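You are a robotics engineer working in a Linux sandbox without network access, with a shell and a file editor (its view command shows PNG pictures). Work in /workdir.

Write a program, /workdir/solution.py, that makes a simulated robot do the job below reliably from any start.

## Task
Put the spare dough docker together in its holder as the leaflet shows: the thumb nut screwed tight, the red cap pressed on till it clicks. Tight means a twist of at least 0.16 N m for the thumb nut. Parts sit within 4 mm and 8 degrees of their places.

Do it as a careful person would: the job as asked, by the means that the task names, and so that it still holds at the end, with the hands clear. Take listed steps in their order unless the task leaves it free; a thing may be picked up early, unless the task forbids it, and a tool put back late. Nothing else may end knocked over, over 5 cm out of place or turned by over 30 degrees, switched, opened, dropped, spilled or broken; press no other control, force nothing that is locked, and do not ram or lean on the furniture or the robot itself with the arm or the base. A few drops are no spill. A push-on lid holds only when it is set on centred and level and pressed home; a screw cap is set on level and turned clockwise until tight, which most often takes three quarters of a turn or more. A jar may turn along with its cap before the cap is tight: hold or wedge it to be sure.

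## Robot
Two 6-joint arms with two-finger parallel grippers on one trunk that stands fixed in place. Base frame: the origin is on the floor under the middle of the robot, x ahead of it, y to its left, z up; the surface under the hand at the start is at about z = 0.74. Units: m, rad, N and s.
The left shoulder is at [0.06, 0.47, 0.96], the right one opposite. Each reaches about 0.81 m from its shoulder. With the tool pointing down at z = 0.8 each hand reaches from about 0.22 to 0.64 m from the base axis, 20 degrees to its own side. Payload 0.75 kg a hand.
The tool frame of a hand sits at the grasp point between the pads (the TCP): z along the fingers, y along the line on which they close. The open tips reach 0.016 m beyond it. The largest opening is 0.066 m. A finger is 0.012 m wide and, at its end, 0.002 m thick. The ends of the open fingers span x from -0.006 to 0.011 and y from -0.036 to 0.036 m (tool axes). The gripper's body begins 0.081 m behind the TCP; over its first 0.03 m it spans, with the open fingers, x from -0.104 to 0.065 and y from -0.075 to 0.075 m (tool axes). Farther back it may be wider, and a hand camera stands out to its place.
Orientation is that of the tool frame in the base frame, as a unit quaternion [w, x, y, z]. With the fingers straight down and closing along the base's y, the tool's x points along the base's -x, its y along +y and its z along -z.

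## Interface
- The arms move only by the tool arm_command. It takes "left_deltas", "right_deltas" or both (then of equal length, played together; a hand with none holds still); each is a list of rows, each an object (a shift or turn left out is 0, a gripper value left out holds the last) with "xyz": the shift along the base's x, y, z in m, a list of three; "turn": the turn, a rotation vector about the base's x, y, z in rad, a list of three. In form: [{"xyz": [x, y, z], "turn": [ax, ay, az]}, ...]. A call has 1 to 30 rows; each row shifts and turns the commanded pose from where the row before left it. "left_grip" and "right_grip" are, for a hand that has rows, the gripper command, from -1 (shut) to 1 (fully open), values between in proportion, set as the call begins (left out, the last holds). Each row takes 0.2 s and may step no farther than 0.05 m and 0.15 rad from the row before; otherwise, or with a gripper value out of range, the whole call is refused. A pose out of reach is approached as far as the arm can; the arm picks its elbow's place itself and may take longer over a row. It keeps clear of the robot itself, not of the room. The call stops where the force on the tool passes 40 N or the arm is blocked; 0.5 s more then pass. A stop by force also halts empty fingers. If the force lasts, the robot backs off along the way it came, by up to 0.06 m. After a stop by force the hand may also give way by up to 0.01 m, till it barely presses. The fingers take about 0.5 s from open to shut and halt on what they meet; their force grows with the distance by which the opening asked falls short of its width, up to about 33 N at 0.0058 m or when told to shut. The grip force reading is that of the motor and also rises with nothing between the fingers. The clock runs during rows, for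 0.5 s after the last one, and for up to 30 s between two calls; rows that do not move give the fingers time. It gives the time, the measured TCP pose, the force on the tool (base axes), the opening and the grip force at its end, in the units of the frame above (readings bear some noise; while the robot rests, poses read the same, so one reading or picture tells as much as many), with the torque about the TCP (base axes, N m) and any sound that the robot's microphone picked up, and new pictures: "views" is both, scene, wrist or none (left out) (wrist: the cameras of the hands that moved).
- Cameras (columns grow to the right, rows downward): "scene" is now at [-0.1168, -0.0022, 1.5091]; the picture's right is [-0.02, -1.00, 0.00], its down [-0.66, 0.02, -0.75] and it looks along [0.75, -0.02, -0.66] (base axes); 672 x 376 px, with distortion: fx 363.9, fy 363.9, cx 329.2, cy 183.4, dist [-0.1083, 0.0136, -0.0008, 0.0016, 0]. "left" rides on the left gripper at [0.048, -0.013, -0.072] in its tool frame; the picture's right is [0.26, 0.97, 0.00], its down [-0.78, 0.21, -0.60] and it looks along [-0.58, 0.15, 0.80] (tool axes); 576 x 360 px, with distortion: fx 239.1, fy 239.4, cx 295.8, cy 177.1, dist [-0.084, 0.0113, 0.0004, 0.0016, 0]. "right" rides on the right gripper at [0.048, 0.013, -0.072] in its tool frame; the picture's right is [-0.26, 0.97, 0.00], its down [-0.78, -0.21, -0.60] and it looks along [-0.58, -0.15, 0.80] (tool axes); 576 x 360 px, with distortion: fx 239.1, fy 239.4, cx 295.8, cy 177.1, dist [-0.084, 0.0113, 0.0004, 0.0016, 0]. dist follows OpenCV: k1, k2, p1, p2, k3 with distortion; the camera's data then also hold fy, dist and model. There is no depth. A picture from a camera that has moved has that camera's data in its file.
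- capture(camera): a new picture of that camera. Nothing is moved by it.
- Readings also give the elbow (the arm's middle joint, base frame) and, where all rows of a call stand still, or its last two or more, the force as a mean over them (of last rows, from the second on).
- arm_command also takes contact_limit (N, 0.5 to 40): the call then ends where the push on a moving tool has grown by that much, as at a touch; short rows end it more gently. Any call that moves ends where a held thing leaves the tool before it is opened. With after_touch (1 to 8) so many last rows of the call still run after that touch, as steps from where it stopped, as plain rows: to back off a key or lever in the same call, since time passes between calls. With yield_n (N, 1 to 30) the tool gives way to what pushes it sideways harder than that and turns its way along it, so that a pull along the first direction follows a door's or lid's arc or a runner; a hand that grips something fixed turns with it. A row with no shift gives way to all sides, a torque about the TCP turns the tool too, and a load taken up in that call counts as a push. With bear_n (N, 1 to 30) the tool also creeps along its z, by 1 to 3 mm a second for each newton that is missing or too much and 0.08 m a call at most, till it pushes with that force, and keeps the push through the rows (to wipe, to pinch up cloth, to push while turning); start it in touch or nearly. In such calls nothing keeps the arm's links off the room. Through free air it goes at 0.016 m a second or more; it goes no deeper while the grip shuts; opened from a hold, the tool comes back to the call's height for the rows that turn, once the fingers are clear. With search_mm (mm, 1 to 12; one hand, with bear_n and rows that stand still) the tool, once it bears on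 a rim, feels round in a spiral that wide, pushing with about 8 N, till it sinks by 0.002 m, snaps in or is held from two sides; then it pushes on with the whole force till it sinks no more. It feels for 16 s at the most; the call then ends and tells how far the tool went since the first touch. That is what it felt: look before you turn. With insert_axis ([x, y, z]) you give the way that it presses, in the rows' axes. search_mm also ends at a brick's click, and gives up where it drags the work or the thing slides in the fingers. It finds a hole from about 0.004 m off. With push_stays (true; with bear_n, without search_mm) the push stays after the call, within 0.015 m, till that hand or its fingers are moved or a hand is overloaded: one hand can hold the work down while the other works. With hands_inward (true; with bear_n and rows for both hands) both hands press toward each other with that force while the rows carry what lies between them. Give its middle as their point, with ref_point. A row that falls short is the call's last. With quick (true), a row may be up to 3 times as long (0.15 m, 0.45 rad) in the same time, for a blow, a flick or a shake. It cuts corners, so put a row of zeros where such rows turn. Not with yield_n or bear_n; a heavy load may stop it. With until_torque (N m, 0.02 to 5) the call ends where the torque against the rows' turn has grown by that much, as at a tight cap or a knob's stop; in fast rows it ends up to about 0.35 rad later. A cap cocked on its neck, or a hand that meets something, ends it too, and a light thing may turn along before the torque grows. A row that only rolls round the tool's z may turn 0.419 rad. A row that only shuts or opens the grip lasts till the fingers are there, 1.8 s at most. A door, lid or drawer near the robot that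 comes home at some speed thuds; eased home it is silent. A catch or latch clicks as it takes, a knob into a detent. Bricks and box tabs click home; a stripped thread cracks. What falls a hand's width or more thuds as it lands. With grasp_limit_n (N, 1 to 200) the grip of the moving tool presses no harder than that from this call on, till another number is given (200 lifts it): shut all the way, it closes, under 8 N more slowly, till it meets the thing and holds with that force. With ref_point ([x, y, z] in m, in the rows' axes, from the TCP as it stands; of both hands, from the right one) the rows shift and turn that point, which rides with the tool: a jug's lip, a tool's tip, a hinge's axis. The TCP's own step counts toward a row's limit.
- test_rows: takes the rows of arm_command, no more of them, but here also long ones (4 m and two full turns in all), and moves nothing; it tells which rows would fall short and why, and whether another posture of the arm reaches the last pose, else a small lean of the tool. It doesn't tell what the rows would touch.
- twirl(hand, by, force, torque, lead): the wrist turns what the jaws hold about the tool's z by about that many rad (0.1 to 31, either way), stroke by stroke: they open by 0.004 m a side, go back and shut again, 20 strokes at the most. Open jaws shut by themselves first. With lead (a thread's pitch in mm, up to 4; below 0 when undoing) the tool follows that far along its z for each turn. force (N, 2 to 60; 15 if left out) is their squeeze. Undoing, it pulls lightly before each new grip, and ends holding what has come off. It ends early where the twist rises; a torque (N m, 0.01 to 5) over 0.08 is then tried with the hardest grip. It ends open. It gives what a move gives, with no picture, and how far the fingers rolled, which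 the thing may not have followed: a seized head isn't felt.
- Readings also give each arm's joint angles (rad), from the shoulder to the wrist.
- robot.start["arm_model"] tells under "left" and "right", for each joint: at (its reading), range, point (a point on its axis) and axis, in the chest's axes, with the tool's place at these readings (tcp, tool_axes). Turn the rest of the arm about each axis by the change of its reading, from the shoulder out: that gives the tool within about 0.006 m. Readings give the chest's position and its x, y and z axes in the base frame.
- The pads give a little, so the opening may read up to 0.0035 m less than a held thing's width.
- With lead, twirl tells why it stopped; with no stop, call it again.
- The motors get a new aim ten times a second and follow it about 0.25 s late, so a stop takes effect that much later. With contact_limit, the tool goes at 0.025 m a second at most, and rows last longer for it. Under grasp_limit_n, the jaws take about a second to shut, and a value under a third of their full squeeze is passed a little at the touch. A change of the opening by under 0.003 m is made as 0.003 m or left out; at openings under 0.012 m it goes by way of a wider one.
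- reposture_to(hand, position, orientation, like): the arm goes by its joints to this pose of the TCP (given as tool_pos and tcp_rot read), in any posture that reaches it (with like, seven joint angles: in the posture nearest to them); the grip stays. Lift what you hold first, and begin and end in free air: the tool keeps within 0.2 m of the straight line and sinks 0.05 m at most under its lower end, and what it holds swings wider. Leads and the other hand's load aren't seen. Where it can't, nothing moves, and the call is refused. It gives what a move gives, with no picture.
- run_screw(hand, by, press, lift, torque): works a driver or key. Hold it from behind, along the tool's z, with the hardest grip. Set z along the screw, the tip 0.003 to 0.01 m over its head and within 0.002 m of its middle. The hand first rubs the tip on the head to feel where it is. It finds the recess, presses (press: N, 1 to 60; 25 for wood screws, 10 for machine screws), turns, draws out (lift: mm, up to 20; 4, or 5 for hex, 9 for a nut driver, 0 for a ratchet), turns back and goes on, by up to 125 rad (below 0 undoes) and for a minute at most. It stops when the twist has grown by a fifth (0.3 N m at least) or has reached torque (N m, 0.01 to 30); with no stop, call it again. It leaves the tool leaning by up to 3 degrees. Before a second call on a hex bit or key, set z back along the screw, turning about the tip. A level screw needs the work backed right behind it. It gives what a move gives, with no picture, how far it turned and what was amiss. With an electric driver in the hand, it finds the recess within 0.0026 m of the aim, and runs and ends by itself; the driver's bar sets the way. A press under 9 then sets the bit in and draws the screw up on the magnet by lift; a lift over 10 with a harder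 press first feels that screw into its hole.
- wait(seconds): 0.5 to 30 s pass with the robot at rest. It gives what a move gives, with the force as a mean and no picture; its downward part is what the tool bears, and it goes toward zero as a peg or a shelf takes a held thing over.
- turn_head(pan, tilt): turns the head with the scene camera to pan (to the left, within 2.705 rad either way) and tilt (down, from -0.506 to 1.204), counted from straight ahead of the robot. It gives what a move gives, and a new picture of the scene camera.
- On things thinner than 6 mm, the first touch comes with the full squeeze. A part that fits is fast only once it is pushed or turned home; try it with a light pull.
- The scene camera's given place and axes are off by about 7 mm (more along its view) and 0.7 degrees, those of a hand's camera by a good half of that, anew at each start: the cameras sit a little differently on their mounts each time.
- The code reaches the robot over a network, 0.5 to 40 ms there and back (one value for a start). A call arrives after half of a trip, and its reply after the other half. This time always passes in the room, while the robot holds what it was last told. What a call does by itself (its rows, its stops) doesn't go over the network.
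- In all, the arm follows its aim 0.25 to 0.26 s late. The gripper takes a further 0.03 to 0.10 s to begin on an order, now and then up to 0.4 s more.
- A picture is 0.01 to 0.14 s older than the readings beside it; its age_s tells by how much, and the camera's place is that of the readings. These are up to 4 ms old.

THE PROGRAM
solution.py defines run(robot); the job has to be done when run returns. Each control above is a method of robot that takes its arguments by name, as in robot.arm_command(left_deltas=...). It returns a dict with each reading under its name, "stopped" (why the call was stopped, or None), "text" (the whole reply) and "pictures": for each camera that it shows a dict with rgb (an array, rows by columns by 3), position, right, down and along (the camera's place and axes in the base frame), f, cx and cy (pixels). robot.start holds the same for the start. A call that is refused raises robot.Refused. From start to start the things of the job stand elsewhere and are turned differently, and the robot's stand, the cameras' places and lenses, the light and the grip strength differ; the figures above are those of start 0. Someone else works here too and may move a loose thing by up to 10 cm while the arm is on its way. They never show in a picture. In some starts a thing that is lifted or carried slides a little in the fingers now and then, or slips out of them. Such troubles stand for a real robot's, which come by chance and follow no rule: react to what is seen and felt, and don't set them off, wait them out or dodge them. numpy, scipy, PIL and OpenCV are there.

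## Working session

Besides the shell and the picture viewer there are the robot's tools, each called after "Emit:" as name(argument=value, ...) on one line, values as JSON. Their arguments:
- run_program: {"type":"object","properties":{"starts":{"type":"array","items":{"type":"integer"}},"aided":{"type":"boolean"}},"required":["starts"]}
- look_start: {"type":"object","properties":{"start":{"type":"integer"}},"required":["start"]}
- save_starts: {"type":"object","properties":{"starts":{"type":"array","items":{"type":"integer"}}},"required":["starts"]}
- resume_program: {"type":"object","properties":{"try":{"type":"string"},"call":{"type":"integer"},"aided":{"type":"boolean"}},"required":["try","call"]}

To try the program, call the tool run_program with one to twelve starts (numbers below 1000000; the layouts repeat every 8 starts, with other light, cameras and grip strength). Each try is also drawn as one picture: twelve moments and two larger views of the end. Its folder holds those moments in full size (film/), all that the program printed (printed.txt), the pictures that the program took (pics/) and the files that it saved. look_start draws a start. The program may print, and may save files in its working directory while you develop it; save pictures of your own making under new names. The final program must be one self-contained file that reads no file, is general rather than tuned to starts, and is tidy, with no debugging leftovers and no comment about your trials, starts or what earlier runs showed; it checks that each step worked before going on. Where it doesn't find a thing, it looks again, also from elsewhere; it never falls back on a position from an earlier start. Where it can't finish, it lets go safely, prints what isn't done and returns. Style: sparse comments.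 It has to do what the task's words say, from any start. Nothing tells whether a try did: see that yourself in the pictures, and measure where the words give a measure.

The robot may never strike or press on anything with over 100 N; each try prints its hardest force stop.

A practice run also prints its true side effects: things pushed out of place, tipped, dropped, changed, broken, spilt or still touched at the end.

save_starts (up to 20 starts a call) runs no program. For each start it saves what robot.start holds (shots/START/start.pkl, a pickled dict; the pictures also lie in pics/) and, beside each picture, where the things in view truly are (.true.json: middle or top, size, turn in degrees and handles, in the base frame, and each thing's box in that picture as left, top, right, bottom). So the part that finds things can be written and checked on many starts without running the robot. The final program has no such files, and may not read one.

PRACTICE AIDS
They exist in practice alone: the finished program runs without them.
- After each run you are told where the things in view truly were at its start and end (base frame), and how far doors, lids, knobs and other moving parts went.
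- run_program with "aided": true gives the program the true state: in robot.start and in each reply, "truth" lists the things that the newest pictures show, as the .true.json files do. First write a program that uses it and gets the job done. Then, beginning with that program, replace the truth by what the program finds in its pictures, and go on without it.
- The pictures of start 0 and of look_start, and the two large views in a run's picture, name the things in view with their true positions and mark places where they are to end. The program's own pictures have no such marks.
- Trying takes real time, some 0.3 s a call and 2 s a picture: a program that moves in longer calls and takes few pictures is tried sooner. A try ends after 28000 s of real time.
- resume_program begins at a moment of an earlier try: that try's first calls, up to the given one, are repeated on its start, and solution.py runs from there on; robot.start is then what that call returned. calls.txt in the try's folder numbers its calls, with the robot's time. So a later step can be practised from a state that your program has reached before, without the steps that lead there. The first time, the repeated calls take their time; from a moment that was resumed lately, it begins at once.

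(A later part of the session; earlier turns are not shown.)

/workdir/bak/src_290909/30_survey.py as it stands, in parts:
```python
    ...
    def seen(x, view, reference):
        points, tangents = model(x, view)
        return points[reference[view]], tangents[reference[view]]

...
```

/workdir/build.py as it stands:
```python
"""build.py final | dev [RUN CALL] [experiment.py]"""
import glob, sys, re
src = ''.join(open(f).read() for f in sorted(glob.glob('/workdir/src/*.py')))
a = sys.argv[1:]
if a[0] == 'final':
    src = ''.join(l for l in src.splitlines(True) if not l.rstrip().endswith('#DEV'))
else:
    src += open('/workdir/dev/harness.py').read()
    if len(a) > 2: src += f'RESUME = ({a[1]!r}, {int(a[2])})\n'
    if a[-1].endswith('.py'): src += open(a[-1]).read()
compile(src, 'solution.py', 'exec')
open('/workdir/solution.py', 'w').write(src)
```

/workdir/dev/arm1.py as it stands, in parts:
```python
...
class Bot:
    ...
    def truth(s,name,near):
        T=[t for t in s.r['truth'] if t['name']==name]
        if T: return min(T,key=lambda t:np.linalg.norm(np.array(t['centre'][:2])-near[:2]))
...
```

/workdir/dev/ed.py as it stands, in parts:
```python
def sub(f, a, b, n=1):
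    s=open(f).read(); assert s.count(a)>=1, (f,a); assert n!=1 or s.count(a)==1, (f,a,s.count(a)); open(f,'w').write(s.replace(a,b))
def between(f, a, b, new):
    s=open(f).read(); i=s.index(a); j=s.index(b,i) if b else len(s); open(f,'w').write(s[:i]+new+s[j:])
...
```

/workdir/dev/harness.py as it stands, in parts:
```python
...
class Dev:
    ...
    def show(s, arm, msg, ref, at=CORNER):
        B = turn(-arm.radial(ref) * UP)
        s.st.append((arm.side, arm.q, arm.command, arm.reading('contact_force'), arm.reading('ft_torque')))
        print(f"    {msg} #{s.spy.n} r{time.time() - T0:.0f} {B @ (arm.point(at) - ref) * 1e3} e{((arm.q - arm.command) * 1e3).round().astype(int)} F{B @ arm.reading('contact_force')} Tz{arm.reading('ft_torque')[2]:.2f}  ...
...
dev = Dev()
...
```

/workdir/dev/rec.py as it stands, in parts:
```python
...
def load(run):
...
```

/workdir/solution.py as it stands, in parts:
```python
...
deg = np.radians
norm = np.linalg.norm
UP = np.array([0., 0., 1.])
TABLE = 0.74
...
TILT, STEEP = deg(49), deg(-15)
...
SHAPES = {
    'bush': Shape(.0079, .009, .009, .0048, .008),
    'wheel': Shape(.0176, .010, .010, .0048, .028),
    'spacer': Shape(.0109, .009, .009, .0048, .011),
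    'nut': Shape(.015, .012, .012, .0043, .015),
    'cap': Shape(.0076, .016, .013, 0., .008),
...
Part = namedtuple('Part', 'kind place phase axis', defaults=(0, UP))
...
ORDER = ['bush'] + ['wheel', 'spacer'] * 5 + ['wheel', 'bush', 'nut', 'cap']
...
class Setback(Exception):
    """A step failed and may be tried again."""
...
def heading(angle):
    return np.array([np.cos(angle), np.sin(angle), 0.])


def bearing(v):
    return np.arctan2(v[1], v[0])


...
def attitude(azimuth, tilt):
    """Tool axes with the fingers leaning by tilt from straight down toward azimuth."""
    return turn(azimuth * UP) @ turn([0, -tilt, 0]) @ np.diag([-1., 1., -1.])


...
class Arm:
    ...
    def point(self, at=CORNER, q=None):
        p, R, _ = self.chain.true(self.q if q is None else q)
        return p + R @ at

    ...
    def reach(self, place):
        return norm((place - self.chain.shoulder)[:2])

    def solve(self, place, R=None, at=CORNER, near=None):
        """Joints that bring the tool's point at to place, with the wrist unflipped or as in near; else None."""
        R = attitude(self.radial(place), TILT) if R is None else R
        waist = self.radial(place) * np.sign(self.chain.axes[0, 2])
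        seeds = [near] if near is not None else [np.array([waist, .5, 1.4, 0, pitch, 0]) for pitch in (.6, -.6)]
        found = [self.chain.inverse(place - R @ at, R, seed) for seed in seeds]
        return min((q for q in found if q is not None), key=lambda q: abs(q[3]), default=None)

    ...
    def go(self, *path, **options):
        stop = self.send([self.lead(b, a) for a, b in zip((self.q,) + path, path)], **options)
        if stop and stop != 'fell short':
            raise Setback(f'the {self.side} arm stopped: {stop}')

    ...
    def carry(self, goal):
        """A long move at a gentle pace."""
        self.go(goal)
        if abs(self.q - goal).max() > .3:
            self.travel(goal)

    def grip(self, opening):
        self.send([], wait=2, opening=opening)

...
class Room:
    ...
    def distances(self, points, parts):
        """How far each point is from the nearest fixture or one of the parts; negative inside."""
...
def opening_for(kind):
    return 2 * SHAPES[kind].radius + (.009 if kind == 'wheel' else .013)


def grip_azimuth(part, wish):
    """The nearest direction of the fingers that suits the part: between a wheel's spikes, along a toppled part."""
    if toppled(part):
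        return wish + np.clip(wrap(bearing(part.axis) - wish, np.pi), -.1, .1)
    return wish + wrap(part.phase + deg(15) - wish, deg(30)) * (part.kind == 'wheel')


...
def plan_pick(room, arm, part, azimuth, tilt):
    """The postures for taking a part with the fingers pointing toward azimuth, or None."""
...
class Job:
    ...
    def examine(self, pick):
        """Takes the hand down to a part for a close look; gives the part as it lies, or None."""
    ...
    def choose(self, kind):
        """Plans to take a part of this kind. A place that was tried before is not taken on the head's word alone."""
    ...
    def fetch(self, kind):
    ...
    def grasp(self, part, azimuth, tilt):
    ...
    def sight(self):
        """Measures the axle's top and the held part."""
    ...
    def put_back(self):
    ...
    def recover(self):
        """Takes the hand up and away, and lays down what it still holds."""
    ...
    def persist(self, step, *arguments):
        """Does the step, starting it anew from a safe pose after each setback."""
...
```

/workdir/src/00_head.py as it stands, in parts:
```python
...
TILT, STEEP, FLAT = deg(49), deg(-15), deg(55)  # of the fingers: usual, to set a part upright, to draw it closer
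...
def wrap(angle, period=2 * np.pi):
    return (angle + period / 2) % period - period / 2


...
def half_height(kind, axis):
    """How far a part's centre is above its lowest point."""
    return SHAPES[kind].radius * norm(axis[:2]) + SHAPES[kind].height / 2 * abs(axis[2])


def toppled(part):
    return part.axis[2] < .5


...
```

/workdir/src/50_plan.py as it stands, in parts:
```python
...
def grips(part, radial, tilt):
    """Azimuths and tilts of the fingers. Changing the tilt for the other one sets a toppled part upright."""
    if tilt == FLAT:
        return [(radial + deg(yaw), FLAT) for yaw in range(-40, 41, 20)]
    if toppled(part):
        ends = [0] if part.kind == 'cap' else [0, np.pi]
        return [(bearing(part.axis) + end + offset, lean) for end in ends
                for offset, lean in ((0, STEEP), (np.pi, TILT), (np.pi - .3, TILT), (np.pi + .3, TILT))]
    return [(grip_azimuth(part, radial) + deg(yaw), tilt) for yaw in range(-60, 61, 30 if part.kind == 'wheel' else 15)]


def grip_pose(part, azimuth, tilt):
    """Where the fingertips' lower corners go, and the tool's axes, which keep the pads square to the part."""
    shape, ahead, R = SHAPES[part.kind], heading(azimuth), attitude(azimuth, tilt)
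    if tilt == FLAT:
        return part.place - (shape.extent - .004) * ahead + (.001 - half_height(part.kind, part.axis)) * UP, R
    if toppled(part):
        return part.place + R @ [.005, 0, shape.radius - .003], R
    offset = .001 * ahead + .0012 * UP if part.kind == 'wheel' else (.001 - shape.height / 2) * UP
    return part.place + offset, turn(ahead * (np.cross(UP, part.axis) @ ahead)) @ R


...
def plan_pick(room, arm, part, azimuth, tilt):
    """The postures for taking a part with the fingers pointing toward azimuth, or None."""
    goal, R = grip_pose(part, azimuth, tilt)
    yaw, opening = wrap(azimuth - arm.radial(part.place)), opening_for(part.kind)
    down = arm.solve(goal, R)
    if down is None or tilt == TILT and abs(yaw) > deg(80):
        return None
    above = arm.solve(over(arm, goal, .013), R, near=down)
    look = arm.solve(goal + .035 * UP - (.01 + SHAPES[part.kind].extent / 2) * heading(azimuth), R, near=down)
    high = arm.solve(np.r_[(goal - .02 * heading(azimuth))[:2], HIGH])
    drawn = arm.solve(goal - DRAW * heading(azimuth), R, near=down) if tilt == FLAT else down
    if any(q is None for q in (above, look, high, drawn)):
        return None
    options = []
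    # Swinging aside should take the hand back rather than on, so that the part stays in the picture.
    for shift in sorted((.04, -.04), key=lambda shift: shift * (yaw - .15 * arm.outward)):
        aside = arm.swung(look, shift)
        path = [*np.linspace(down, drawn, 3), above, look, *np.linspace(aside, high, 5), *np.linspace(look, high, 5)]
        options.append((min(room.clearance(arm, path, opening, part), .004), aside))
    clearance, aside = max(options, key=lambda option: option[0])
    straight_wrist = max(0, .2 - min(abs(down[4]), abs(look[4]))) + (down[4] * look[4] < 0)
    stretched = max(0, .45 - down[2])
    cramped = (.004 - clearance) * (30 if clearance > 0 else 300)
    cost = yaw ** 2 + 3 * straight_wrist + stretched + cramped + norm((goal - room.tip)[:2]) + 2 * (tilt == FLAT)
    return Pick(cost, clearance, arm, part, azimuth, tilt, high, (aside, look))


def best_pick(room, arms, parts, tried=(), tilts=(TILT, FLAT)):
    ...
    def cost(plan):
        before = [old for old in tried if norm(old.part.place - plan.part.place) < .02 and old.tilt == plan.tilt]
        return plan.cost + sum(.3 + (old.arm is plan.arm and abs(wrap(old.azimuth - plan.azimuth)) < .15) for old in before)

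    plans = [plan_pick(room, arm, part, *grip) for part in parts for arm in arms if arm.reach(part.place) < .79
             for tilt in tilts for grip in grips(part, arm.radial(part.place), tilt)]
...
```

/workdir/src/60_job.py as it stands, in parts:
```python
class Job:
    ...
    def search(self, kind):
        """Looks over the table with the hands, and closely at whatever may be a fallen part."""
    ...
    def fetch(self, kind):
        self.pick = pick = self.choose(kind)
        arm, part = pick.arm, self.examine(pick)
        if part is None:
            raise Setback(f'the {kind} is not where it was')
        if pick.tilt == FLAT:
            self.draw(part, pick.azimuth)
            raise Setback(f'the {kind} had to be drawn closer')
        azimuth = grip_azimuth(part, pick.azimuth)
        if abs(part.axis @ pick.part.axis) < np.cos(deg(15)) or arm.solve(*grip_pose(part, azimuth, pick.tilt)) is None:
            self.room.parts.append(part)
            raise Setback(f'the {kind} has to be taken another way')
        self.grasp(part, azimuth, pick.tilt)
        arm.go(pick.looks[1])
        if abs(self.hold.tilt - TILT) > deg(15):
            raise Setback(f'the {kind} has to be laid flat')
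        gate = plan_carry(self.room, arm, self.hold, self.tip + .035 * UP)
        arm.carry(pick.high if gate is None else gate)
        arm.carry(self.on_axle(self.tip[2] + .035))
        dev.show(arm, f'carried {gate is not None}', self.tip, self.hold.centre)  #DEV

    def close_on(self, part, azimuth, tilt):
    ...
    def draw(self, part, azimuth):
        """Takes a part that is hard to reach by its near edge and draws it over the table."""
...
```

View /workdir/runs/031_start206/film.png

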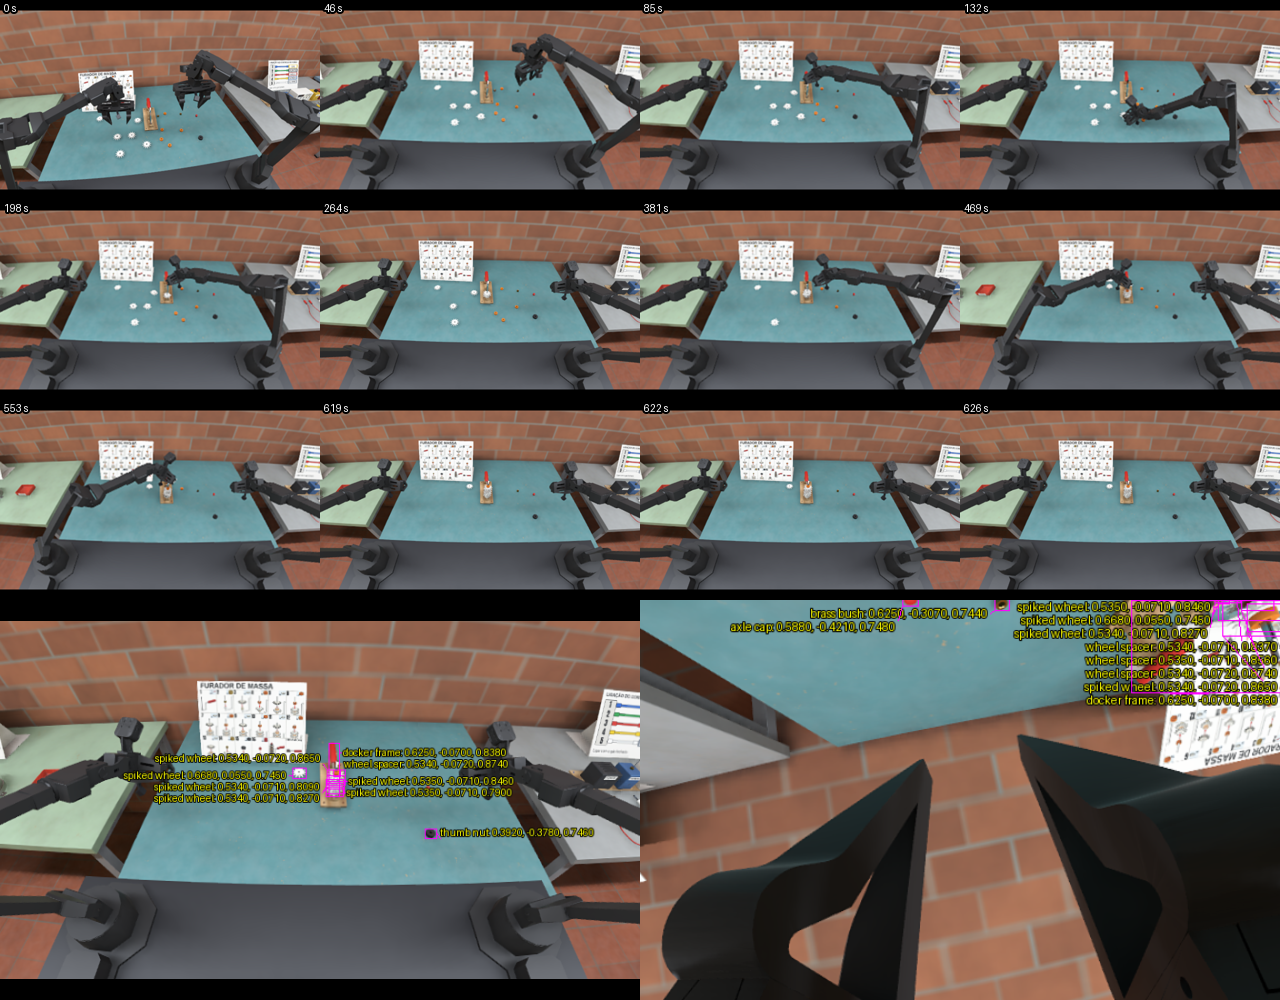

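```bash
cd /workdir && cat > dev/x10.py <<'E'
def x_far(job):
    global best_pick, plan_rest
    job.persist(job.survey)
    rng = np.random.default_rng(int(abs(job.tip[0]) * 1e7))
    real_best, real_rest, state = best_pick, plan_rest, {'only': None}
    def best(room, arms, parts, tried=(), tilts=(TILT, FLAT)):
        if state['only'] is not None and len(arms) == 2:
            parts = [p for p in parts if norm((p.place - state['only'])[:2]) < .09]
        pick = real_best(room, arms, parts, tried, tilts)
        if pick: print('   PICK', pick.arm.side, pick.part.place * 1e3, 'reach %.3f' % pick.arm.reach(pick.part.place), 'tilt %.0f' % np.degrees(pick.tilt), 'cost %.2f' % pick.cost)
        return pick
    best_pick = best
    def setup(kind):
        global plan_rest
        state['only'] = None
        job.pick = pick = job.choose(kind)
        arm, part = pick.arm, job.examine(pick)
        if part is None: raise Setback('gone')
        job.grasp(part, grip_azimuth(part, pick.azimuth), pick.tilt)
        arm.go(pick.looks[1]); arm.carry(pick.high)
        sh = np.r_[arm.chain.shoulder[:2], TABLE + SHAPES[kind].height / 2]
        top = next(r for r in np.arange(.77, .6, -.001) if arm.solve(np.r_[sh[:2], TABLE + .001] + r * heading(-.5 * arm.outward), attitude(-.5 * arm.outward, FLAT)) is not None)
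        final = top + SHAPES[kind].extent - .004 - (rng.uniform(.003, .024) if kind == 'wheel' else rng.uniform(.002, .008))
        for b in rng.uniform(5, 40, 40):
            way = heading(-deg(b) * arm.outward); spot, far = sh + .705 * way, sh + final * way
            if (job.room.distances(np.array([spot, far]), job.room.parts) < SHAPES[kind].extent + .012).any(): continue
            rest = real_best(job.room, [arm], [Part(kind, spot)], tilts=[TILT])
            if rest and rest.clearance > 0 and real_best(job.room, [arm], [Part(kind, far)], tilts=[FLAT]): break
        else: raise Setback('no far spot')
        plan_rest = lambda *a: rest
        try: job.put_back()
        finally: plan_rest = real_rest
        pick = plan_pick(job.room, arm, Part(kind, spot), bearing(way), FLAT)
        part = job.examine(pick)
        if part is None: raise Setback('gone 2')
        job.close_on(part, bearing(way), FLAT)
        goal = arm.point() + (final - arm.reach(part.place)) * way
        q = arm.solve(np.r_[goal[:2], TABLE + .002], arm.axes, near=arm.q)
        if q is None: q = arm.solve(np.r_[goal[:2], TABLE + .002], attitude(bearing(way), FLAT), near=arm.q)
        if q is not None: arm.go(q, step=.008)
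        dev.show(arm, 'pushed', far)
        arm.grip(opening_for(kind))
        arm.go(pick.looks[1])
        job.recover()
        print('SET', kind, arm.side, far * 1e3, 'reach %.3f' % final)
        job.tried, job.doubted, state['only'] = [], [], far
    for kind in ('wheel', 'bush', 'wheel', 'spacer', 'wheel', 'nut', 'wheel', 'cap', 'wheel', 'wheel'):
        try: job.persist(setup, kind)
        except Trouble as e:
            print('NO SETUP', kind, e); continue
        try:
            job.persist(lambda: (job.fetch(kind), job.sight()))
            print('FETCHED', kind)
            state['only'] = None
            job.pick = job.pick._replace(part=Part(kind, np.array([.5, .25 * job.arm.outward, .745])))
            job.persist(job.recover); job.tried, job.doubted = [], []
        except Trouble as e:
            print('GAVE UP', kind, e); ORDER.remove(kind)
EXPERIMENT = x_far
LIMIT = 2400
E
python3 build.py dev dev/x10.py
```

```text
(no output)
```

Emit:
run_program(starts=[78,79,80,81], aided=true)

```text
start 78: the program ran to its end; ended at 2479 s after 2184 calls; force stops 0; side effects: none; picture: runs/032_start78/film.png
truly, at the start (base frame, m): brass bush middle [0.626, -0.134, 0.744], turned -108.0 degrees; spiked wheel middle [0.393, -0.028, 0.745], turned -84.0 degrees; wheel spacer middle [0.418, -0.125, 0.744], turned -81.0 degrees; spiked wheel middle [0.474, 0.062, 0.745], turned -71.0 degrees; wheel spacer middle [0.367, -0.168, 0.744], turned -56.0 degrees; spiked wheel middle [0.347, 0.133, 0.745], turned -69.0 degrees; wheel spacer middle [0.471, -0.271, 0.744], turned -94.0 degrees; spiked wheel middle [0.602, 0.019, 0.745], turned -53.0 degrees; wheel spacer middle [0.645, -0.189, 0.744], turned -55.0 degrees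; spiked wheel middle [0.473, 0.157, 0.745], turned -53.0 degrees; wheel spacer middle [0.494, -0.141, 0.744], turned -45.0 degrees; spiked wheel middle [0.653, 0.299, 0.745], turned -42.0 degrees; brass bush middle [0.625, -0.307, 0.744], turned -85.0 degrees; thumb nut middle [0.391, -0.378, 0.746], turned -122.0 degrees; axle cap middle [0.588, -0.421, 0.748], turned -94.0 degrees; docker frame middle [0.626, -0.07, 0.838], turned -90.0 degrees
truly, at the end (base frame, m): 
                                                                                                                                                                                                                                                                                                                                                                                                                                                                                                                                                                                                                                                                                                                                                                                                                                                                                                                                                                                                                                                                                                                                                                                                                                                                                                                                                                                                                                                                                                                                                                                                                                                                                                                                                                                                                                                                                                                                                                                        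                                                                                                                                                                                                                                                                                                                                                                                                                                                                                                                                  
FAILED at 0: TimeoutError('real time') calls 2184 clock 2478.6 real 2401

start 79: the program ran to its end; ended at 2447 s after 1951 calls; force stops 0; side effects: none; picture: runs/032_start79/film.png
truly, at the start (base frame, m): brass bush middle [0.599, -0.068, 0.744], turned -123.0 degrees; spiked wheel middle [0.44, 0.075, 0.745], turned -119.0 degrees; wheel spacer middle [0.453, -0.044, 0.744], turned -96.0 degrees; spiked wheel middle [0.452, 0.182, 0.745], turned -113.0 degrees; wheel spacer middle [0.423, -0.166, 0.744], turned -50.0 degrees; spiked wheel middle [0.459, 0.345, 0.745], turned -30.0 degrees; wheel spacer middle [0.374, -0.162, 0.744], turned -41.0 degrees; spiked wheel middle [0.651, 0.118, 0.745], turned -91.0 degrees; wheel spacer middle [0.537, -0.103, 0.744], turned -38.0 degrees; spiked wheel middle [0.544, 0.233, 0.745], turned -44.0 degrees; wheel spacer middle [0.42, -0.088, 0.744], turned -47.0 degrees; spiked wheel middle [0.606, 0.373, 0.745], turned -22.0 degrees; brass bush middle [0.592, -0.197, 0.744], turned -70.0 degrees; thumb nut middle [0.448, -0.279, 0.746], turned -58.0 degrees; axle cap middle [0.545, -0.27, 0.748], turned -53.0 degrees; docker frame middle [0.626, 0.03, 0.838], turned -90.0 degrees
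truly, at the end (base frame, m): brass bush middle [0.499, -0.168, 0.744], turned -119.0 degrees; spiked wheel middle [0.44, 0.07, 0.745], turned -120.0 degrees; wheel spacer middle [0.794, -0.309, 0.744], turned -164.0 degrees; spiked wheel middle [0.458, 0.179, 0.745], turned -120.0 degrees; wheel spacer middle [0.423, -0.166, 0.744], turned -50.0 degrees; spiked wheel middle [0.459, 0.345, 0.745], turned -30.0 degrees; wheel spacer middle [0.374, -0.162, 0.744], turned -41.0 degrees; spiked wheel middle [0.34, 0.172, 0.745], turned 0.0 degrees; wheel spacer middle [0.537, -0.103, 0.744], turned -38.0 degrees; spiked wheel middle [0.546, 0.157, 0.745], turned -59.0 degrees; wheel spacer middle [0.42, -0.088, 0.744], turned -47.0 degrees; spiked wheel middle [0.606, 0.373, 0.745], turned -22.0 degrees; brass bush middle [0.592, -0.197, 0.744], turned -70.0 degrees; thumb nut middle [0.498, -0.249, 0.746], turned -52.0 degrees; axle cap middle [0.545, -0.27, 0.748], turned -53.0 degrees; docker frame middle [0.626, 0.03, 0.838], turned -90.0 degrees
                                                                                                                                                                                                                                                                                                                                                                                                                                                                                                                                                                                                                                                                                                                                                                                                                                                                                                                                                                                                                                                                                                                                                                                                                                                                                                                                                                                    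                                                                                                                                                                                                                                                                                                                                                                                                                                                                                                                                                                                                                                                                                                                                                                                                                                                                                                                                                                                                                                                                                                                                      
FAILED at 0: TimeoutError('real time') calls 1951 clock 2447.0 real 2401

start 80: the program ran to its end; ended at 2456 s after 2085 calls; force stops 0; side effects: none; picture: runs/032_start80/film.png
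truly, at the start (base frame, m): brass bush middle [0.665, -0.129, 0.744], turned -69.0 degrees; spiked wheel middle [0.421, 0.05, 0.745], turned -72.0 degrees; wheel spacer middle [0.48, -0.126, 0.744], turned -65.0 degrees; spiked wheel middle [0.421, 0.158, 0.745], turned -59.0 degrees; wheel spacer middle [0.548, -0.141, 0.744], turned -106.0 degrees; spiked wheel middle [0.475, 0.254, 0.745], turned -92.0 degrees; wheel spacer middle [0.518, -0.361, 0.744], turned -82.0 degrees; spiked wheel middle [0.525, 0.021, 0.745], turned -48.0 degrees; wheel spacer middle [0.535, -0.207, 0.744], turned -79.0 degrees; spiked wheel middle [0.563, 0.134, 0.745], turned -75.0 degrees; wheel spacer middle [0.59, -0.275, 0.744], turned -83.0 degrees; spiked wheel middle [0.6, 0.237, 0.745], turned -36.0 degrees; brass bush middle [0.607, -0.228, 0.744], turned -76.0 degrees; thumb nut middle [0.356, -0.3, 0.746], turned -129.0 degrees; axle cap middle [0.547, -0.299, 0.748], turned -114.0 degrees; docker frame middle [0.626, -0.07, 0.838], turned -90.0 degrees
truly, at the end (base frame, m): brass bush middle [0.429, -0.224, 0.744], turned -10.0 degrees; spiked wheel middle [0.705, -0.257, 0.745], turned -117.0 degrees; wheel spacer middle [0.788, -0.302, 0.744], turned -95.0 degrees; spiked wheel middle [0.413, 0.004, 0.745], turned -61.0 degrees; wheel spacer middle [0.548, -0.141, 0.744], turned -106.0 degrees; spiked wheel middle [0.477, 0.174, 0.745], turned -114.0 degrees; wheel spacer middle [0.518, -0.361, 0.744], turned -82.0 degrees; spiked wheel middle [0.275, 0.217, 0.745], turned 138.0 degrees; wheel spacer middle [0.535, -0.207, 0.744], turned -79.0 degrees; spiked wheel middle [0.561, 0.143, 0.745], turned -79.0 degrees; wheel spacer middle [0.59, -0.275, 0.744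], turned -83.0 degrees; spiked wheel middle [0.521, 0.163, 0.745], turned -49.0 degrees; brass bush middle [0.725, -0.16, 0.744], turned -95.0 degrees; thumb nut middle [0.804, -0.364, 0.746], turned -138.0 degrees; axle cap middle [0.547, -0.299, 0.748], turned -114.0 degrees; docker frame middle [0.625, -0.07, 0.838], turned -90.0 degrees
                                                                                                                                                                                                                                                                                                                                                                                                                                                                                                                                                                                                                                                                                                                                                                                                                                                                                                                                                                                                                                                                                                                                                                                                                                                                                                                                                                                                                                                                                                                                                                                                                                                                                                                                                                                                                                                                                                                                                                                                                                                                                                                                        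                                                                                                                                                                                                                                                                                                                                                                                  
FAILED at 0: TimeoutError('real time') calls 2085 clock 2456.2 real 2400

start 81: the program ran to its end; ended at 2472 s after 2033 calls; force stops 0; side effects: none; picture: runs/032_start81/film.png
truly, at the start (base frame, m): brass bush middle [0.647, -0.11, 0.744], turned -117.0 degrees; spiked wheel middle [0.453, 0.054, 0.745], turned -116.0 degrees; wheel spacer middle [0.438, -0.065, 0.744], turned -87.0 degrees; spiked wheel middle [0.463, 0.176, 0.745], turned -105.0 degrees; wheel spacer middle [0.381, -0.038, 0.744], turned -103.0 degrees; spiked wheel middle [0.478, 0.386, 0.745], turned -43.0 degrees; wheel spacer middle [0.391, -0.153, 0.744], turned -60.0 degrees; spiked wheel middle [0.58, 0.123, 0.745], turned -75.0 degrees; wheel spacer middle [0.5, -0.108, 0.744], turned -34.0 degrees; spiked wheel middle [0.586, 0.241, 0.745], turned -38.0 degrees; wheel spacer middle [0.55, -0.088, 0.744], turned -78.0 degrees; spiked wheel middle [0.583, 0.391, 0.745], turned -50.0 degrees; brass bush middle [0.597, -0.043, 0.744], turned -88.0 degrees; thumb nut middle [0.522, -0.32, 0.746], turned -118.0 degrees; axle cap middle [0.6, -0.242, 0.748], turned -68.0 degrees; docker frame middle [0.626, 0.03, 0.838], turned -90.0 degrees
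truly, at the end (base frame, m): brass bush middle [0.647, -0.11, 0.744], turned -117.0 degrees; spiked wheel middle [0.582, -0.167, 0.745], turned 179.0 degrees; wheel spacer middle [0.438, -0.065, 0.744], turned -87.0 degrees; spiked wheel middle [0.471, 0.174, 0.745], turned -120.0 degrees; wheel spacer middle [0.805, -0.336, 0.744], turned -174.0 degrees; spiked wheel middle [0.484, 0.306, 0.745], turned -59.0 degrees; wheel spacer middle [0.391, -0.153, 0.744], turned -60.0 degrees; spiked wheel middle [0.375, 0.168, 0.745], turned -90.0 degrees; wheel spacer middle [0.5, -0.108, 0.744], turned -34.0 degrees; spiked wheel middle [0.586, 0.166, 0.745], turned -58.0 degrees; wheel spacer middle [0.55, -0.088, 0.744], turned -78.0 degrees; spiked wheel middle [0.59, 0.311, 0.745], turned -60.0 degrees; brass bush middle [0.505, -0.163, 0.744], turned -113.0 degrees; thumb nut middle [0.763, -0.172, 0.746], turned -100.0 degrees; axle cap middle [0.603, -0.253, 0.748], turned -68.0 degrees; dough docker leaflet middle [0.805, 0.3, 0.873], turned -105.0 degrees
                                                                                                                                                                                                                                                                                                                                                                                                                                                                                                                                                                                                                                                                                                                                                                                                                                                                                                                                                                                                                                                                                                                                                                                                                                                                                                                                                                        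                                                                                                                                                                                                                                                                                                                                                                                                                                                                                                                                                                                                                                                                                                                                                                                                                                                                                                                                                                                                                                                                                                                                                  
FAILED at 0: TimeoutError('real time') calls 2033 clock 2472.3 real 2402
```

```bash
cd /workdir; for d in runs/032_*; do echo "#### $d"; grep -E "^SET |FETCHED|GAVE|NO SETUP|SETBACK|PICK.*tilt 55|drawn" $d/printed.txt | cut -c1-130 | awk '{k=$0; gsub(/[-0-9. ]+/,"",k); if(k!=p) print; p=k}' | head -70; done
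```

```text
#### runs/032_start78
SET wheel right [ 806.6 -313.5  745. ] reach 0.763
   PICK right [ 805.1 -314.6  745. ] reach 0.761 tilt 55 cost 2.67
    drawn #110 r154 [-75.1  -0.9  -4.2] e[ -3  41   3  65   8 -63] F[ 6.  -1.1 -4. ] Tz0.01 w14.8
SETBACK the wheel had to be drawn closer
FETCHED wheel
SETBACK the right arm stopped: stopped in row 9 (right hand): the held thing left the tool; the commanded pose is now the measured
SET bush right [ 794.4 -386.   744.5] reach 0.739
   PICK right [ 798.5 -388.1  744.5] reach 0.743 tilt 55 cost 2.58
    drawn #324 r421 [-55.7   2.   -3.4] e[ -2  40   1  60   8 -57] F[ 6.3 -0.3 -3.3] Tz0.01 w14.4
SETBACK the bush had to be drawn closer
FETCHED bush
SETBACK the right arm stopped: stopped in row 8 (right hand): the held thing left the tool; the commanded pose is now the measured
SET wheel left [680.7  56.3 745. ] reach 0.746
FETCHED wheel
SET spacer right [ 800.8 -389.5  744.5] reach 0.745
   PICK right [ 801.7 -390.   744.5] reach 0.746 tilt 55 cost 2.61
    drawn #654 r830 [-58.1   1.8  -3.8] e[ -2  43   1 -46   1  44] F[ 6.3 -1.3 -3.1] Tz-0.04 w0.0
SETBACK the spacer had to be drawn closer
SETBACK the spacer was not found within reach
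GAVE UP spacer the spacer was not found within reach
SETBACK no far spot
SETBACK the left arm stopped: stopped in row 6 (left hand): the held thing left the tool; the commanded pose is now the measured o
SETBACK no far spot
SET wheel right [ 746.1 -176.3  745. ] reach 0.746
   PICK right [ 743. -175.  745.] reach 0.744 tilt 55 cost 2.43
    drawn #1218 r1466 [-70.2  26.   -4.7] e[-2 43 -5  8  3 -8] F[ 5.5  1.1 -3.2] Tz-0.13 w28.1
SETBACK the wheel had to be drawn closer
FETCHED wheel
SET nut right [ 730.8 -139.3  746. ] reach 0.748
SETBACK the nut was not found within reach
GAVE UP nut the nut was not found within reach
SET wheel right [ 781.6 -293.8  745. ] reach 0.743
   PICK right [ 784.6 -289.7  745. ] reach 0.747 tilt 55 cost 2.51
    drawn #1737 r2000 [-71.5 -28.4  -5. ] e[  4  41  -3 -13   3  11] F[ 6.2 -1.2 -3.8] Tz0.11 w0.0
SETBACK the wheel had to be drawn closer
SETBACK the wheel was not found within reach
GAVE UP wheel the wheel was not found within reach
SET cap right [ 748.  -189.3  748. ] reach 0.743
SETBACK the cap was not found within reach
#### runs/032_start79
SETBACK no far spot
SETBACK gone
SET wheel left [717.8 125.7 745. ] reach 0.742
   PICK left [722. 134. 756.] reach 0.742 tilt 55 cost 2.33
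    drawn #483 r658 [-76.4  -0.8  -3.8] e[  0  39   3  23   2 -11] F[ 5.9 -0.5 -3.3] Tz0.00 w28.1
SETBACK the wheel had to be drawn closer
FETCHED wheel
SET bush right [689.5 -82.4 744.5] reach 0.739
   PICK right [688.4 -85.8 744.5] reach 0.737 tilt 55 cost 2.55
    drawn #575 r779 [-56.   -0.5  -3.5] e[ 0 39  3  3  6 -4] F[ 6.9 -0.5 -2.5] Tz-0.01 w14.5
SETBACK the bush had to be drawn closer
FETCHED bush
SETBACK no far spot
SET wheel left [713.2 118.5 745. ] reach 0.742
   PICK left [712.  117.6 745. ] reach 0.741 tilt 55 cost 2.32
    drawn #878 r1189 [-71.5  27.6  -3.8] e[ 2 40  0 -3  3 -1] F[ 6.1  0.8 -4.8] Tz-0.02 w15.0
SETBACK the wheel had to be drawn closer
FETCHED wheel
SET spacer right [ 785.5 -314.1  744.5] reach 0.742
SETBACK the spacer was not found within reach
GAVE UP spacer the spacer was not found within reach
SETBACK no far spot
SET wheel left [716.2 120.2 745. ] reach 0.744
   PICK left [715.7 120.3 745. ] reach 0.743 tilt 55 cost 2.32
    drawn #1630 r2032 [-68.6  27.8  -3.4] e[  2  42  -6 -13   4  12] F[ 5.9 -0.  -2.2] Tz0.00 w28.1
SETBACK the wheel had to be drawn closer
FETCHED wheel
SET nut right [ 766.8 -222.6  746. ] reach 0.749
   PICK right [ 764.  -222.6  746. ] reach 0.746 tilt 55 cost 2.71
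    drawn #1774 r2205 [-62.5   1.2  -5. ] e[ -2  42   0 -45   5  48] F[ 6.9  0.2 -1.6] Tz0.02 w25.7
SETBACK the nut had to be drawn closer
FETCHED nut
SETBACK no far spot
#### runs/032_start80
SETBACK no far spot
SET wheel left [649.8  19.7 745. ] reach 0.742
   PICK left [649.3  20.5 745. ] reach 0.741 tilt 55 cost 3.49
    drawn #176 r235 [-70.7 -27.2  -3.3] e[-3 40 -1 10  3 -8] F[ 5.9 -0.4 -3. ] Tz0.07 w15.0
SETBACK the wheel had to be drawn closer
SETBACK the left arm stopped: stopped in row 8 (left hand): the held thing left the tool; the commanded pose is now the measured o
SETBACK the wheel was not found within reach
GAVE UP wheel the wheel was not found within reach
SETBACK the right arm stopped: stopped in row 8 (right hand): the held thing left the tool; the commanded pose is now the measured
SETBACK the right arm stopped: stopped in row 11 (right hand): the held thing left the tool; the commanded pose is now the measure
SET bush right [ 729.7 -157.5  744.5] reach 0.739
FETCHED bush
SETBACK the right arm stopped: stopped in row 13 (right hand): the held thing left the tool; the commanded pose is now the measure
SETBACK no far spot
SET wheel right [ 804.2 -400.   745. ] reach 0.748
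   PICK right [ 805.2 -399.6  745. ] reach 0.748 tilt 55 cost 2.53
    drawn #1013 r1232 [-70.7  24.2  -4.8] e[-2 41 -1  4  5 -2] F[ 5.9  0.2 -3. ] Tz-0.03 w28.1
SETBACK the wheel had to be drawn closer
FETCHED wheel
SET spacer right [ 781.3 -295.5  744.5] reach 0.742
SETBACK the spacer was not found within reach
GAVE UP spacer the spacer was not found within reach
SETBACK the right arm stopped: stopped in row 21 (right hand): the held thing left the tool; the commanded pose is now the measure
SETBACK no far spot
SETBACK the left arm stopped: stopped in row 12 (left hand): the held thing left the tool; the commanded pose is now the measured 
SETBACK no far spot
SET wheel left [652.   19.9 745. ] reach 0.744
   PICK left [652.9  20.6 745. ] reach 0.744 tilt 55 cost 2.29
    drawn #1749 r2070 [-70.5 -24.2  -3.5] e[ -3  39  -1  13   4 -10] F[ 5.4 -0.4 -3.8] Tz0.04 w28.1
SETBACK the wheel had to be drawn closer
FETCHED wheel
SETBACK the left arm stopped: stopped in row 4 (left hand): the held thing left the tool; the commanded pose is now the measured o
SET nut right [ 798.3 -360.9  746. ] reach 0.746
   PICK right [ 796.1 -359.   746. ] reach 0.744 tilt 55 cost 2.74
    drawn #1888 r2234 [-62.4  -2.6  -5.3] e[  3  42  -3  78  12 -81] F[ 7.1 -0.9 -3.8] Tz0.03 w0.0
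SETBACK the nut had to be drawn closer
SETBACK the nut was not found within reach
#### runs/032_start81
SETBACK no far spot
SETBACK gone
SETBACK no far spot
NO SETUP wheel no far spot
SET bush right [ 797.1 -394.   744.5] reach 0.741
   PICK right [ 796.2 -397.9  744.5] reach 0.740 tilt 55 cost 2.91
    drawn #475 r622 [-54.7  -0.   -3.9] e[ -3  40  -1  13   8 -15] F[ 7.3 -0.6 -2.8] Tz0.02 w14.5
SETBACK the bush had to be drawn closer
FETCHED bush
SETBACK no far spot
NO SETUP wheel no far spot
SET spacer right [ 796.4 -348.9  744.5] reach 0.746
   PICK right [ 795.3 -345.8  744.5] reach 0.746 tilt 55 cost 2.84
    drawn #947 r1228 [-57.2   2.4  -4.6] e[ -3  44  -3 -17   3  15] F[ 7.1 -0.7 -2.8] Tz0.05 w0.0
SETBACK the spacer had to be drawn closer
SETBACK the spacer was not found within reach
GAVE UP spacer the spacer was not found within reach
SETBACK no far spot
SET wheel right [ 783.  -277.1  745. ] reach 0.748
   PICK right [ 786.6 -277.2  745. ] reach 0.752 tilt 55 cost 5.96
    drawn #1789 r2152 [-75.1  -0.2  -3.1] e[ -3  36   6 -15   8  13] F[ 7.  -0.1 -3.7] Tz0.02 w39.4
SETBACK the wheel had to be drawn closer
FETCHED wheel
SET nut right [ 754.  -183.3  746. ] reach 0.751
   PICK right [ 754.6 -184.7  746. ] reach 0.751 tilt 55 cost 3.99
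    drawn #1886 r2277 [-64.1   2.3  -5.7] e[ -4  39   3 -40   6  39] F[ 6.5 -1.3 -4.1] Tz0.00 w0.0
SETBACK the nut had to be drawn closer
SETBACK the nut was not found within reach
```

```bash
cd /workdir && grep -B9 -A6 "drawn #1737" runs/032_start78/printed.txt | cut -c1-190; echo; grep -B7 -A4 "drawn #654" runs/032_start78/printed.txt | cut -c1-190; echo; grep -B7 -A32 "drawn #176 " runs/032_start80/printed.txt | cut -c1-190
```

```text
    pushed #1717 r1978 [-24.2   2.9  -4.3] e[  3   3  19 -20  -4  22] F[-5.5 -0.3  3.5] Tz-0.02 w14.8
SET wheel right [ 781.6 -293.8  745. ] reach 0.743
== 0 bush call 1722 t 2011 real 1984
   PICK right [ 784.6 -289.7  745. ] reach 0.747 tilt 55 cost 2.51
  STOCK off [0, 0, 1, 0, 0]
  lying #1731 right [ 782.7 -290.1  745.4] d[-1.9 -0.4  0.4] lean 0 q 0.81 yaw 20 clr 2 T[-223.7  102.1  242.6] yaw -106.0 tilt 1
    trimmed #1732 r1994 [ 2.2 -0.3  9.9] e[ -2   3  25  13  -8 -18] F[-6.   0.8  3.2] Tz-0.11 w44.0
    sink #1733 r1994 [-0.8  0.3 -0.5] e[  0   4   8  13   0 -15] F[ 0.5 -0.8  2.9] Tz0.10 w44.0
    shut #1736 r1999 [-1.3 -3.3 -0.5] e[-4 20 11 -6 -3  5] F[ 3.5 -1.1 -0.4] Tz0.11 w0.0
    drawn #1737 r2000 [-71.5 -28.4  -5. ] e[  4  41  -3 -13   3  11] F[ 6.2 -1.2 -3.8] Tz0.11 w0.0
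SETBACK the wheel had to be drawn closer
== 0 bush call 1741 t 2038 real 2005
  STOCK off [0, 0, 1, 0, 0]
SETBACK the wheel was not found within reach
== 0 bush call 1743 t 2039 real 2006
   stray wheel [ 780. -256.  751.] 0.48

== 0 bush call 593 t 755 real 769
   PICK right [ 801.7 -390.   744.5] reach 0.746 tilt 55 cost 2.61
  lying #648 right [ 799.9 -388.9  744.5] d[-1.8  1.1 -0. ] lean 0 q 0.92 yaw -0 clr 4 T[-154.9  199.9   -0.5] yaw -55.0 tilt 0
    trimmed #649 r823 [2.2 0.5 9.5] e[ 4  5 20 -5 -5  1] F[-7.9  0.4  2.2] Tz-0.02 w35.2
    sink #650 r824 [-0.8  0.3 -0.6] e[ 0  5  4 -6  4  7] F[-1.4 -1.2  2.3] Tz0.00 w35.2
   ! 652 arm_command ['stopped in row 3 (right hand): the held thing left the tool; the commanded pose is now the measured one'] [ 782.  -403.4  751.8]
    shut #653 r828 [-0.3  1.   0.3] e[  0  24   6 -12   1  10] F[-0.2  0.3  0.3] Tz-0.02 w0.0
    drawn #654 r830 [-58.1   1.8  -3.8] e[ -2  43   1 -46   1  44] F[ 6.3 -1.3 -3.1] Tz-0.04 w0.0
SETBACK the spacer had to be drawn closer
== 0 bush call 658 t 826 real 835
SETBACK the spacer was not found within reach
== 0 bush call 706 t 874 real 889

== 0 bush call 160 t 199 real 214
   PICK left [649.3  20.5 745. ] reach 0.741 tilt 55 cost 3.49
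  STRAY spiked wheel [647.  18. 745.] yaw -32.0 tilt 0
  lying #169 left [649.1  19.8 744.8] d[-0.2 -0.7 -0.2] lean 0 q 0.76 yaw 20 clr -0 T[-2.1 -1.8  0.2] yaw -32.0 tilt 0
    trimmed #171 r227 [ 2.  -0.4  8.7] e[ -3  23   5  17   2 -17] F[-2.5 -0.3  0.5] Tz-0.06 w44.3
    sink #172 r228 [-0.6 -0.2  0.2] e[ 0  4  6 -2  3  7] F[-2.7 -1.1  4.8] Tz0.00 w44.1
    shut #175 r232 [-0.3 -1.5  0.8] e[ 1 22  4  9  1 -4] F[ 2.3 -1.   0.2] Tz0.00 w15.0
    drawn #176 r235 [-70.7 -27.2  -3.3] e[-3 40 -1 10  3 -8] F[ 5.9 -0.4 -3. ] Tz0.07 w15.0
SETBACK the wheel had to be drawn closer
== 0 bush call 180 t 226 real 240
   PICK left [601.   36.1 745. ] reach 0.693 tilt 49 cost 0.29
  STRAY spiked wheel [599.  33. 745.] yaw -30.0 tilt 0
  lying #189 left [600.3  35.4 745.2] d[-0.7 -0.6  0.2] lean 0 q 0.80 yaw -6 clr 4 T[-1.3 -2.4 -0.2] yaw -30.0 tilt 0
    trimmed #190 r251 [ 3.2  0.2 10. ] e[ -2   8  17  11  -8 -15] F[-4.6 -0.8  1.8] Tz0.08 w44.1
    sink #191 r251 [-0.4 -0.3 -2. ] e[  0   7   6  18   2 -18] F[-0.1  0.1  1.9] Tz-0.08 w44.1
    sink #192 r252 [-0.3  0.2 -1.6] e[  0  43   5 -14   2  11] F[ 4.7  0.8 -4.1] Tz0.01 w44.1
    sink #193 r253 [-0.2  0.2 -1. ] e[ 0 42  6  0  2  0] F[ 4.1  0.5 -4.1] Tz0.02 w44.1
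    shut #196 r257 [ 0.3 -1.8 -0. ] e[  1  22   5  38   4 -40] F[3.2 0.9 0.3] Tz-0.05 w32.9
   ! 199 arm_command ['heard: thud', 'stopped in row 8 (left hand): the held thing left the tool; the commanded pose is now the measured one'] [534.  -60.2 973.2]
SETBACK the left arm stopped: stopped in row 8 (left hand): the held thing left the tool; the commanded pose is now the measured one
== 0 bush call 201 t 256 real 268
   stray wheel [570.  94. 751.] 0.75
  STOCK off [0, -1, 0, 0, 0]
  STRAY spiked wheel [569.  91. 745.] yaw -15.0 tilt 180
SETBACK the wheel was not found within reach
== 0 bush call 249 t 304 real 314
   stray wheel [572.  94. 751.] 0.71
   stray wheel [568. 134. 751.] 0.67
  STOCK off [0, -2, 0, 0, 0]
SETBACK the wheel was not found within reach
== 0 bush call 297 t 352 real 360
   stray wheel [560.  98. 751.] 0.73
   stray wheel [560. 132. 751.] 0.72
  STOCK off [0, -2, 0, 0, 0]
SETBACK the wheel was not found within reach
== 0 bush call 345 t 400 real 408
   stray wheel [572.  90. 751.] 0.71
   stray wheel [566. 126. 751.] 0.68
  STOCK off [0, -2, 0, 0, 0]
SETBACK the wheel was not found within reach
```

```bash
cd /workdir && python3 - <<'E'
import json,re,glob,numpy as np
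T=json.load(open('dev/truth.json'))
for run in ('016','019','021','022','023','024','028'):
  for d in sorted(glob.glob(f'runs/{run}_*')):
    s=int(d.split('start')[1]); L=T[str(s%8)]; kind=None; slipped=False; seen=[]
    try: lines=open(d+'/printed.txt').read().split('\n')
    except: continue
    for l in lines:
        if m:=re.match(r'== (\d+) (\w+)',l): kind=m.group(2)
        if 'left the tool' in l or 'thud' in l: slipped=True
        if m:=re.search(r'lying #\d+ (\w+) \[(.*?)\].* q (\S+)',l):
            p=np.array([float(x) for x in m.group(2).split()])/1e3
            if float(m.group(3))<.65: continue
            dd=min(np.linalg.norm(p[:2]-q['c'][:2]) for q in L if q['kind']==kind)
            if dd>.02 and not slipped and all(np.linalg.norm(p-o)>.02 for o in seen):
                seen.append(p); r=min(np.hypot(p[0]-.06,abs(p[1])-.47),9)
                print(d[5:],kind,p[:2].round(3),'moved>=%.3f'%dd,'reach %.3f'%r)
E
```

```text
016_start9 bush [ 0.534 -0.094] moved>=0.081 reach 0.605
021_start39 bush [ 0.55  -0.067] moved>=0.049 reach 0.634
022_start30 bush [ 0.582 -0.171] moved>=0.058 reach 0.601
022_start44 bush [ 0.51  -0.259] moved>=0.077 reach 0.497
022_start51 wheel [0.518 0.239] moved>=0.076 reach 0.513
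028_start104 spacer [ 0.46  -0.393] moved>=0.066 reach 0.407
028_start109 wheel [0.517 0.207] moved>=0.058 reach 0.527
028_start110 spacer [ 0.472 -0.148] moved>=0.023 reach 0.523
028_start111 wheel [0.442 0.247] moved>=0.066 reach 0.442
```

```bash
cd /workdir && python3 - <<'E'
exec(open('dev/ed.py').read())
sub(P,"""    if tilt == FLAT:
        return [(radial + deg(yaw), FLAT) for yaw in range(-40, 41, 20)]
    if toppled(part):
        ends""","""    if toppled(part) and tilt != FLAT:
        ends""")
sub(P,"""        return part.place - (shape.extent - .004) * ahead + (.001 - half_height(part.kind, part.axis)) * UP, R
""","""        short = shape.extent - .0025 if part.kind == 'wheel' else .4 * shape.radius
        return part.place - short * ahead + (.001 - half_height(part.kind, part.axis)) * UP, R
""")
sub(P,"if down is None or tilt == TILT and abs(yaw) > deg(80):","if down is None or tilt != STEEP and abs(yaw) > deg(80):")
sub(P,"""        before = [old for old in tried if norm(old.part.place - plan.part.place) < .02 and old.tilt == plan.tilt]
        return plan.cost + sum(.3 + (old.arm is plan.arm and abs(wrap(old.azimuth - plan.azimuth)) < .15) for old in before)
""","""        return plan.cost + sum(.3 + (old.arm is plan.arm and abs(wrap(old.azimuth - plan.azimuth)) < .15)
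                               for old in tried if norm(old.part.place - plan.part.place) < .02 and old.tilt == plan.tilt)
""")
between(J,"        if pick.tilt == FLAT:\n            self.draw","        self.grasp(part, azimuth, pick.tilt)","""        azimuth, askew = grip_azimuth(part, pick.azimuth), abs(part.axis @ pick.part.axis) < np.cos(deg(15))
        if askew or plan_pick(self.room, arm, part, azimuth, pick.tilt) is None:
            self.room.parts.append(part)
            raise Setback(f'the {kind} has to be taken another way')
        if pick.tilt == FLAT:
            self.draw(part, azimuth)
            raise Setback(f'the {kind} had to be drawn closer')
""")
E
cat dev/ed.py; sed -n '/def fetch/,/def close_on/p' src/60_job.py; awk 'length>120 && !/#DEV/{print FILENAME": "FNR": "length}' src/*.py
```

```text
def sub(f, a, b, n=1):
    s=open(f).read(); assert s.count(a)>=1, (f,a); assert n!=1 or s.count(a)==1, (f,a,s.count(a)); open(f,'w').write(s.replace(a,b))
def between(f, a, b, new):
    s=open(f).read(); i=s.index(a); j=s.index(b,i) if b else len(s); open(f,'w').write(s[:i]+new+s[j:])
H,C,V,S,A,P,J=['/workdir/src/'+x for x in ('00_head.py','10_chain.py','20_view.py','30_survey.py','40_arm.py','50_plan.py','60_job.py')]
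    def fetch(self, kind):
        self.pick = pick = self.choose(kind)
        arm, part = pick.arm, self.examine(pick)
        if part is None:
            raise Setback(f'the {kind} is not where it was')
        azimuth, askew = grip_azimuth(part, pick.azimuth), abs(part.axis @ pick.part.axis) < np.cos(deg(15))
        if askew or plan_pick(self.room, arm, part, azimuth, pick.tilt) is None:
            self.room.parts.append(part)
            raise Setback(f'the {kind} has to be taken another way')
        if pick.tilt == FLAT:
            self.draw(part, azimuth)
            raise Setback(f'the {kind} had to be drawn closer')
        self.grasp(part, azimuth, pick.tilt)
        arm.go(pick.looks[1])
        if abs(self.hold.tilt - TILT) > deg(15):
            raise Setback(f'the {kind} has to be laid flat')
        gate = plan_carry(self.room, arm, self.hold, self.tip + .035 * UP)
        arm.carry(pick.high if gate is None else gate)
        arm.carry(self.on_axle(self.tip[2] + .035))
        dev.show(arm, f'carried {gate is not None}', self.tip, self.hold.centre)  #DEV

    def close_on(self, part, azimuth, tilt):
src/50_plan.py: 118: 122
```

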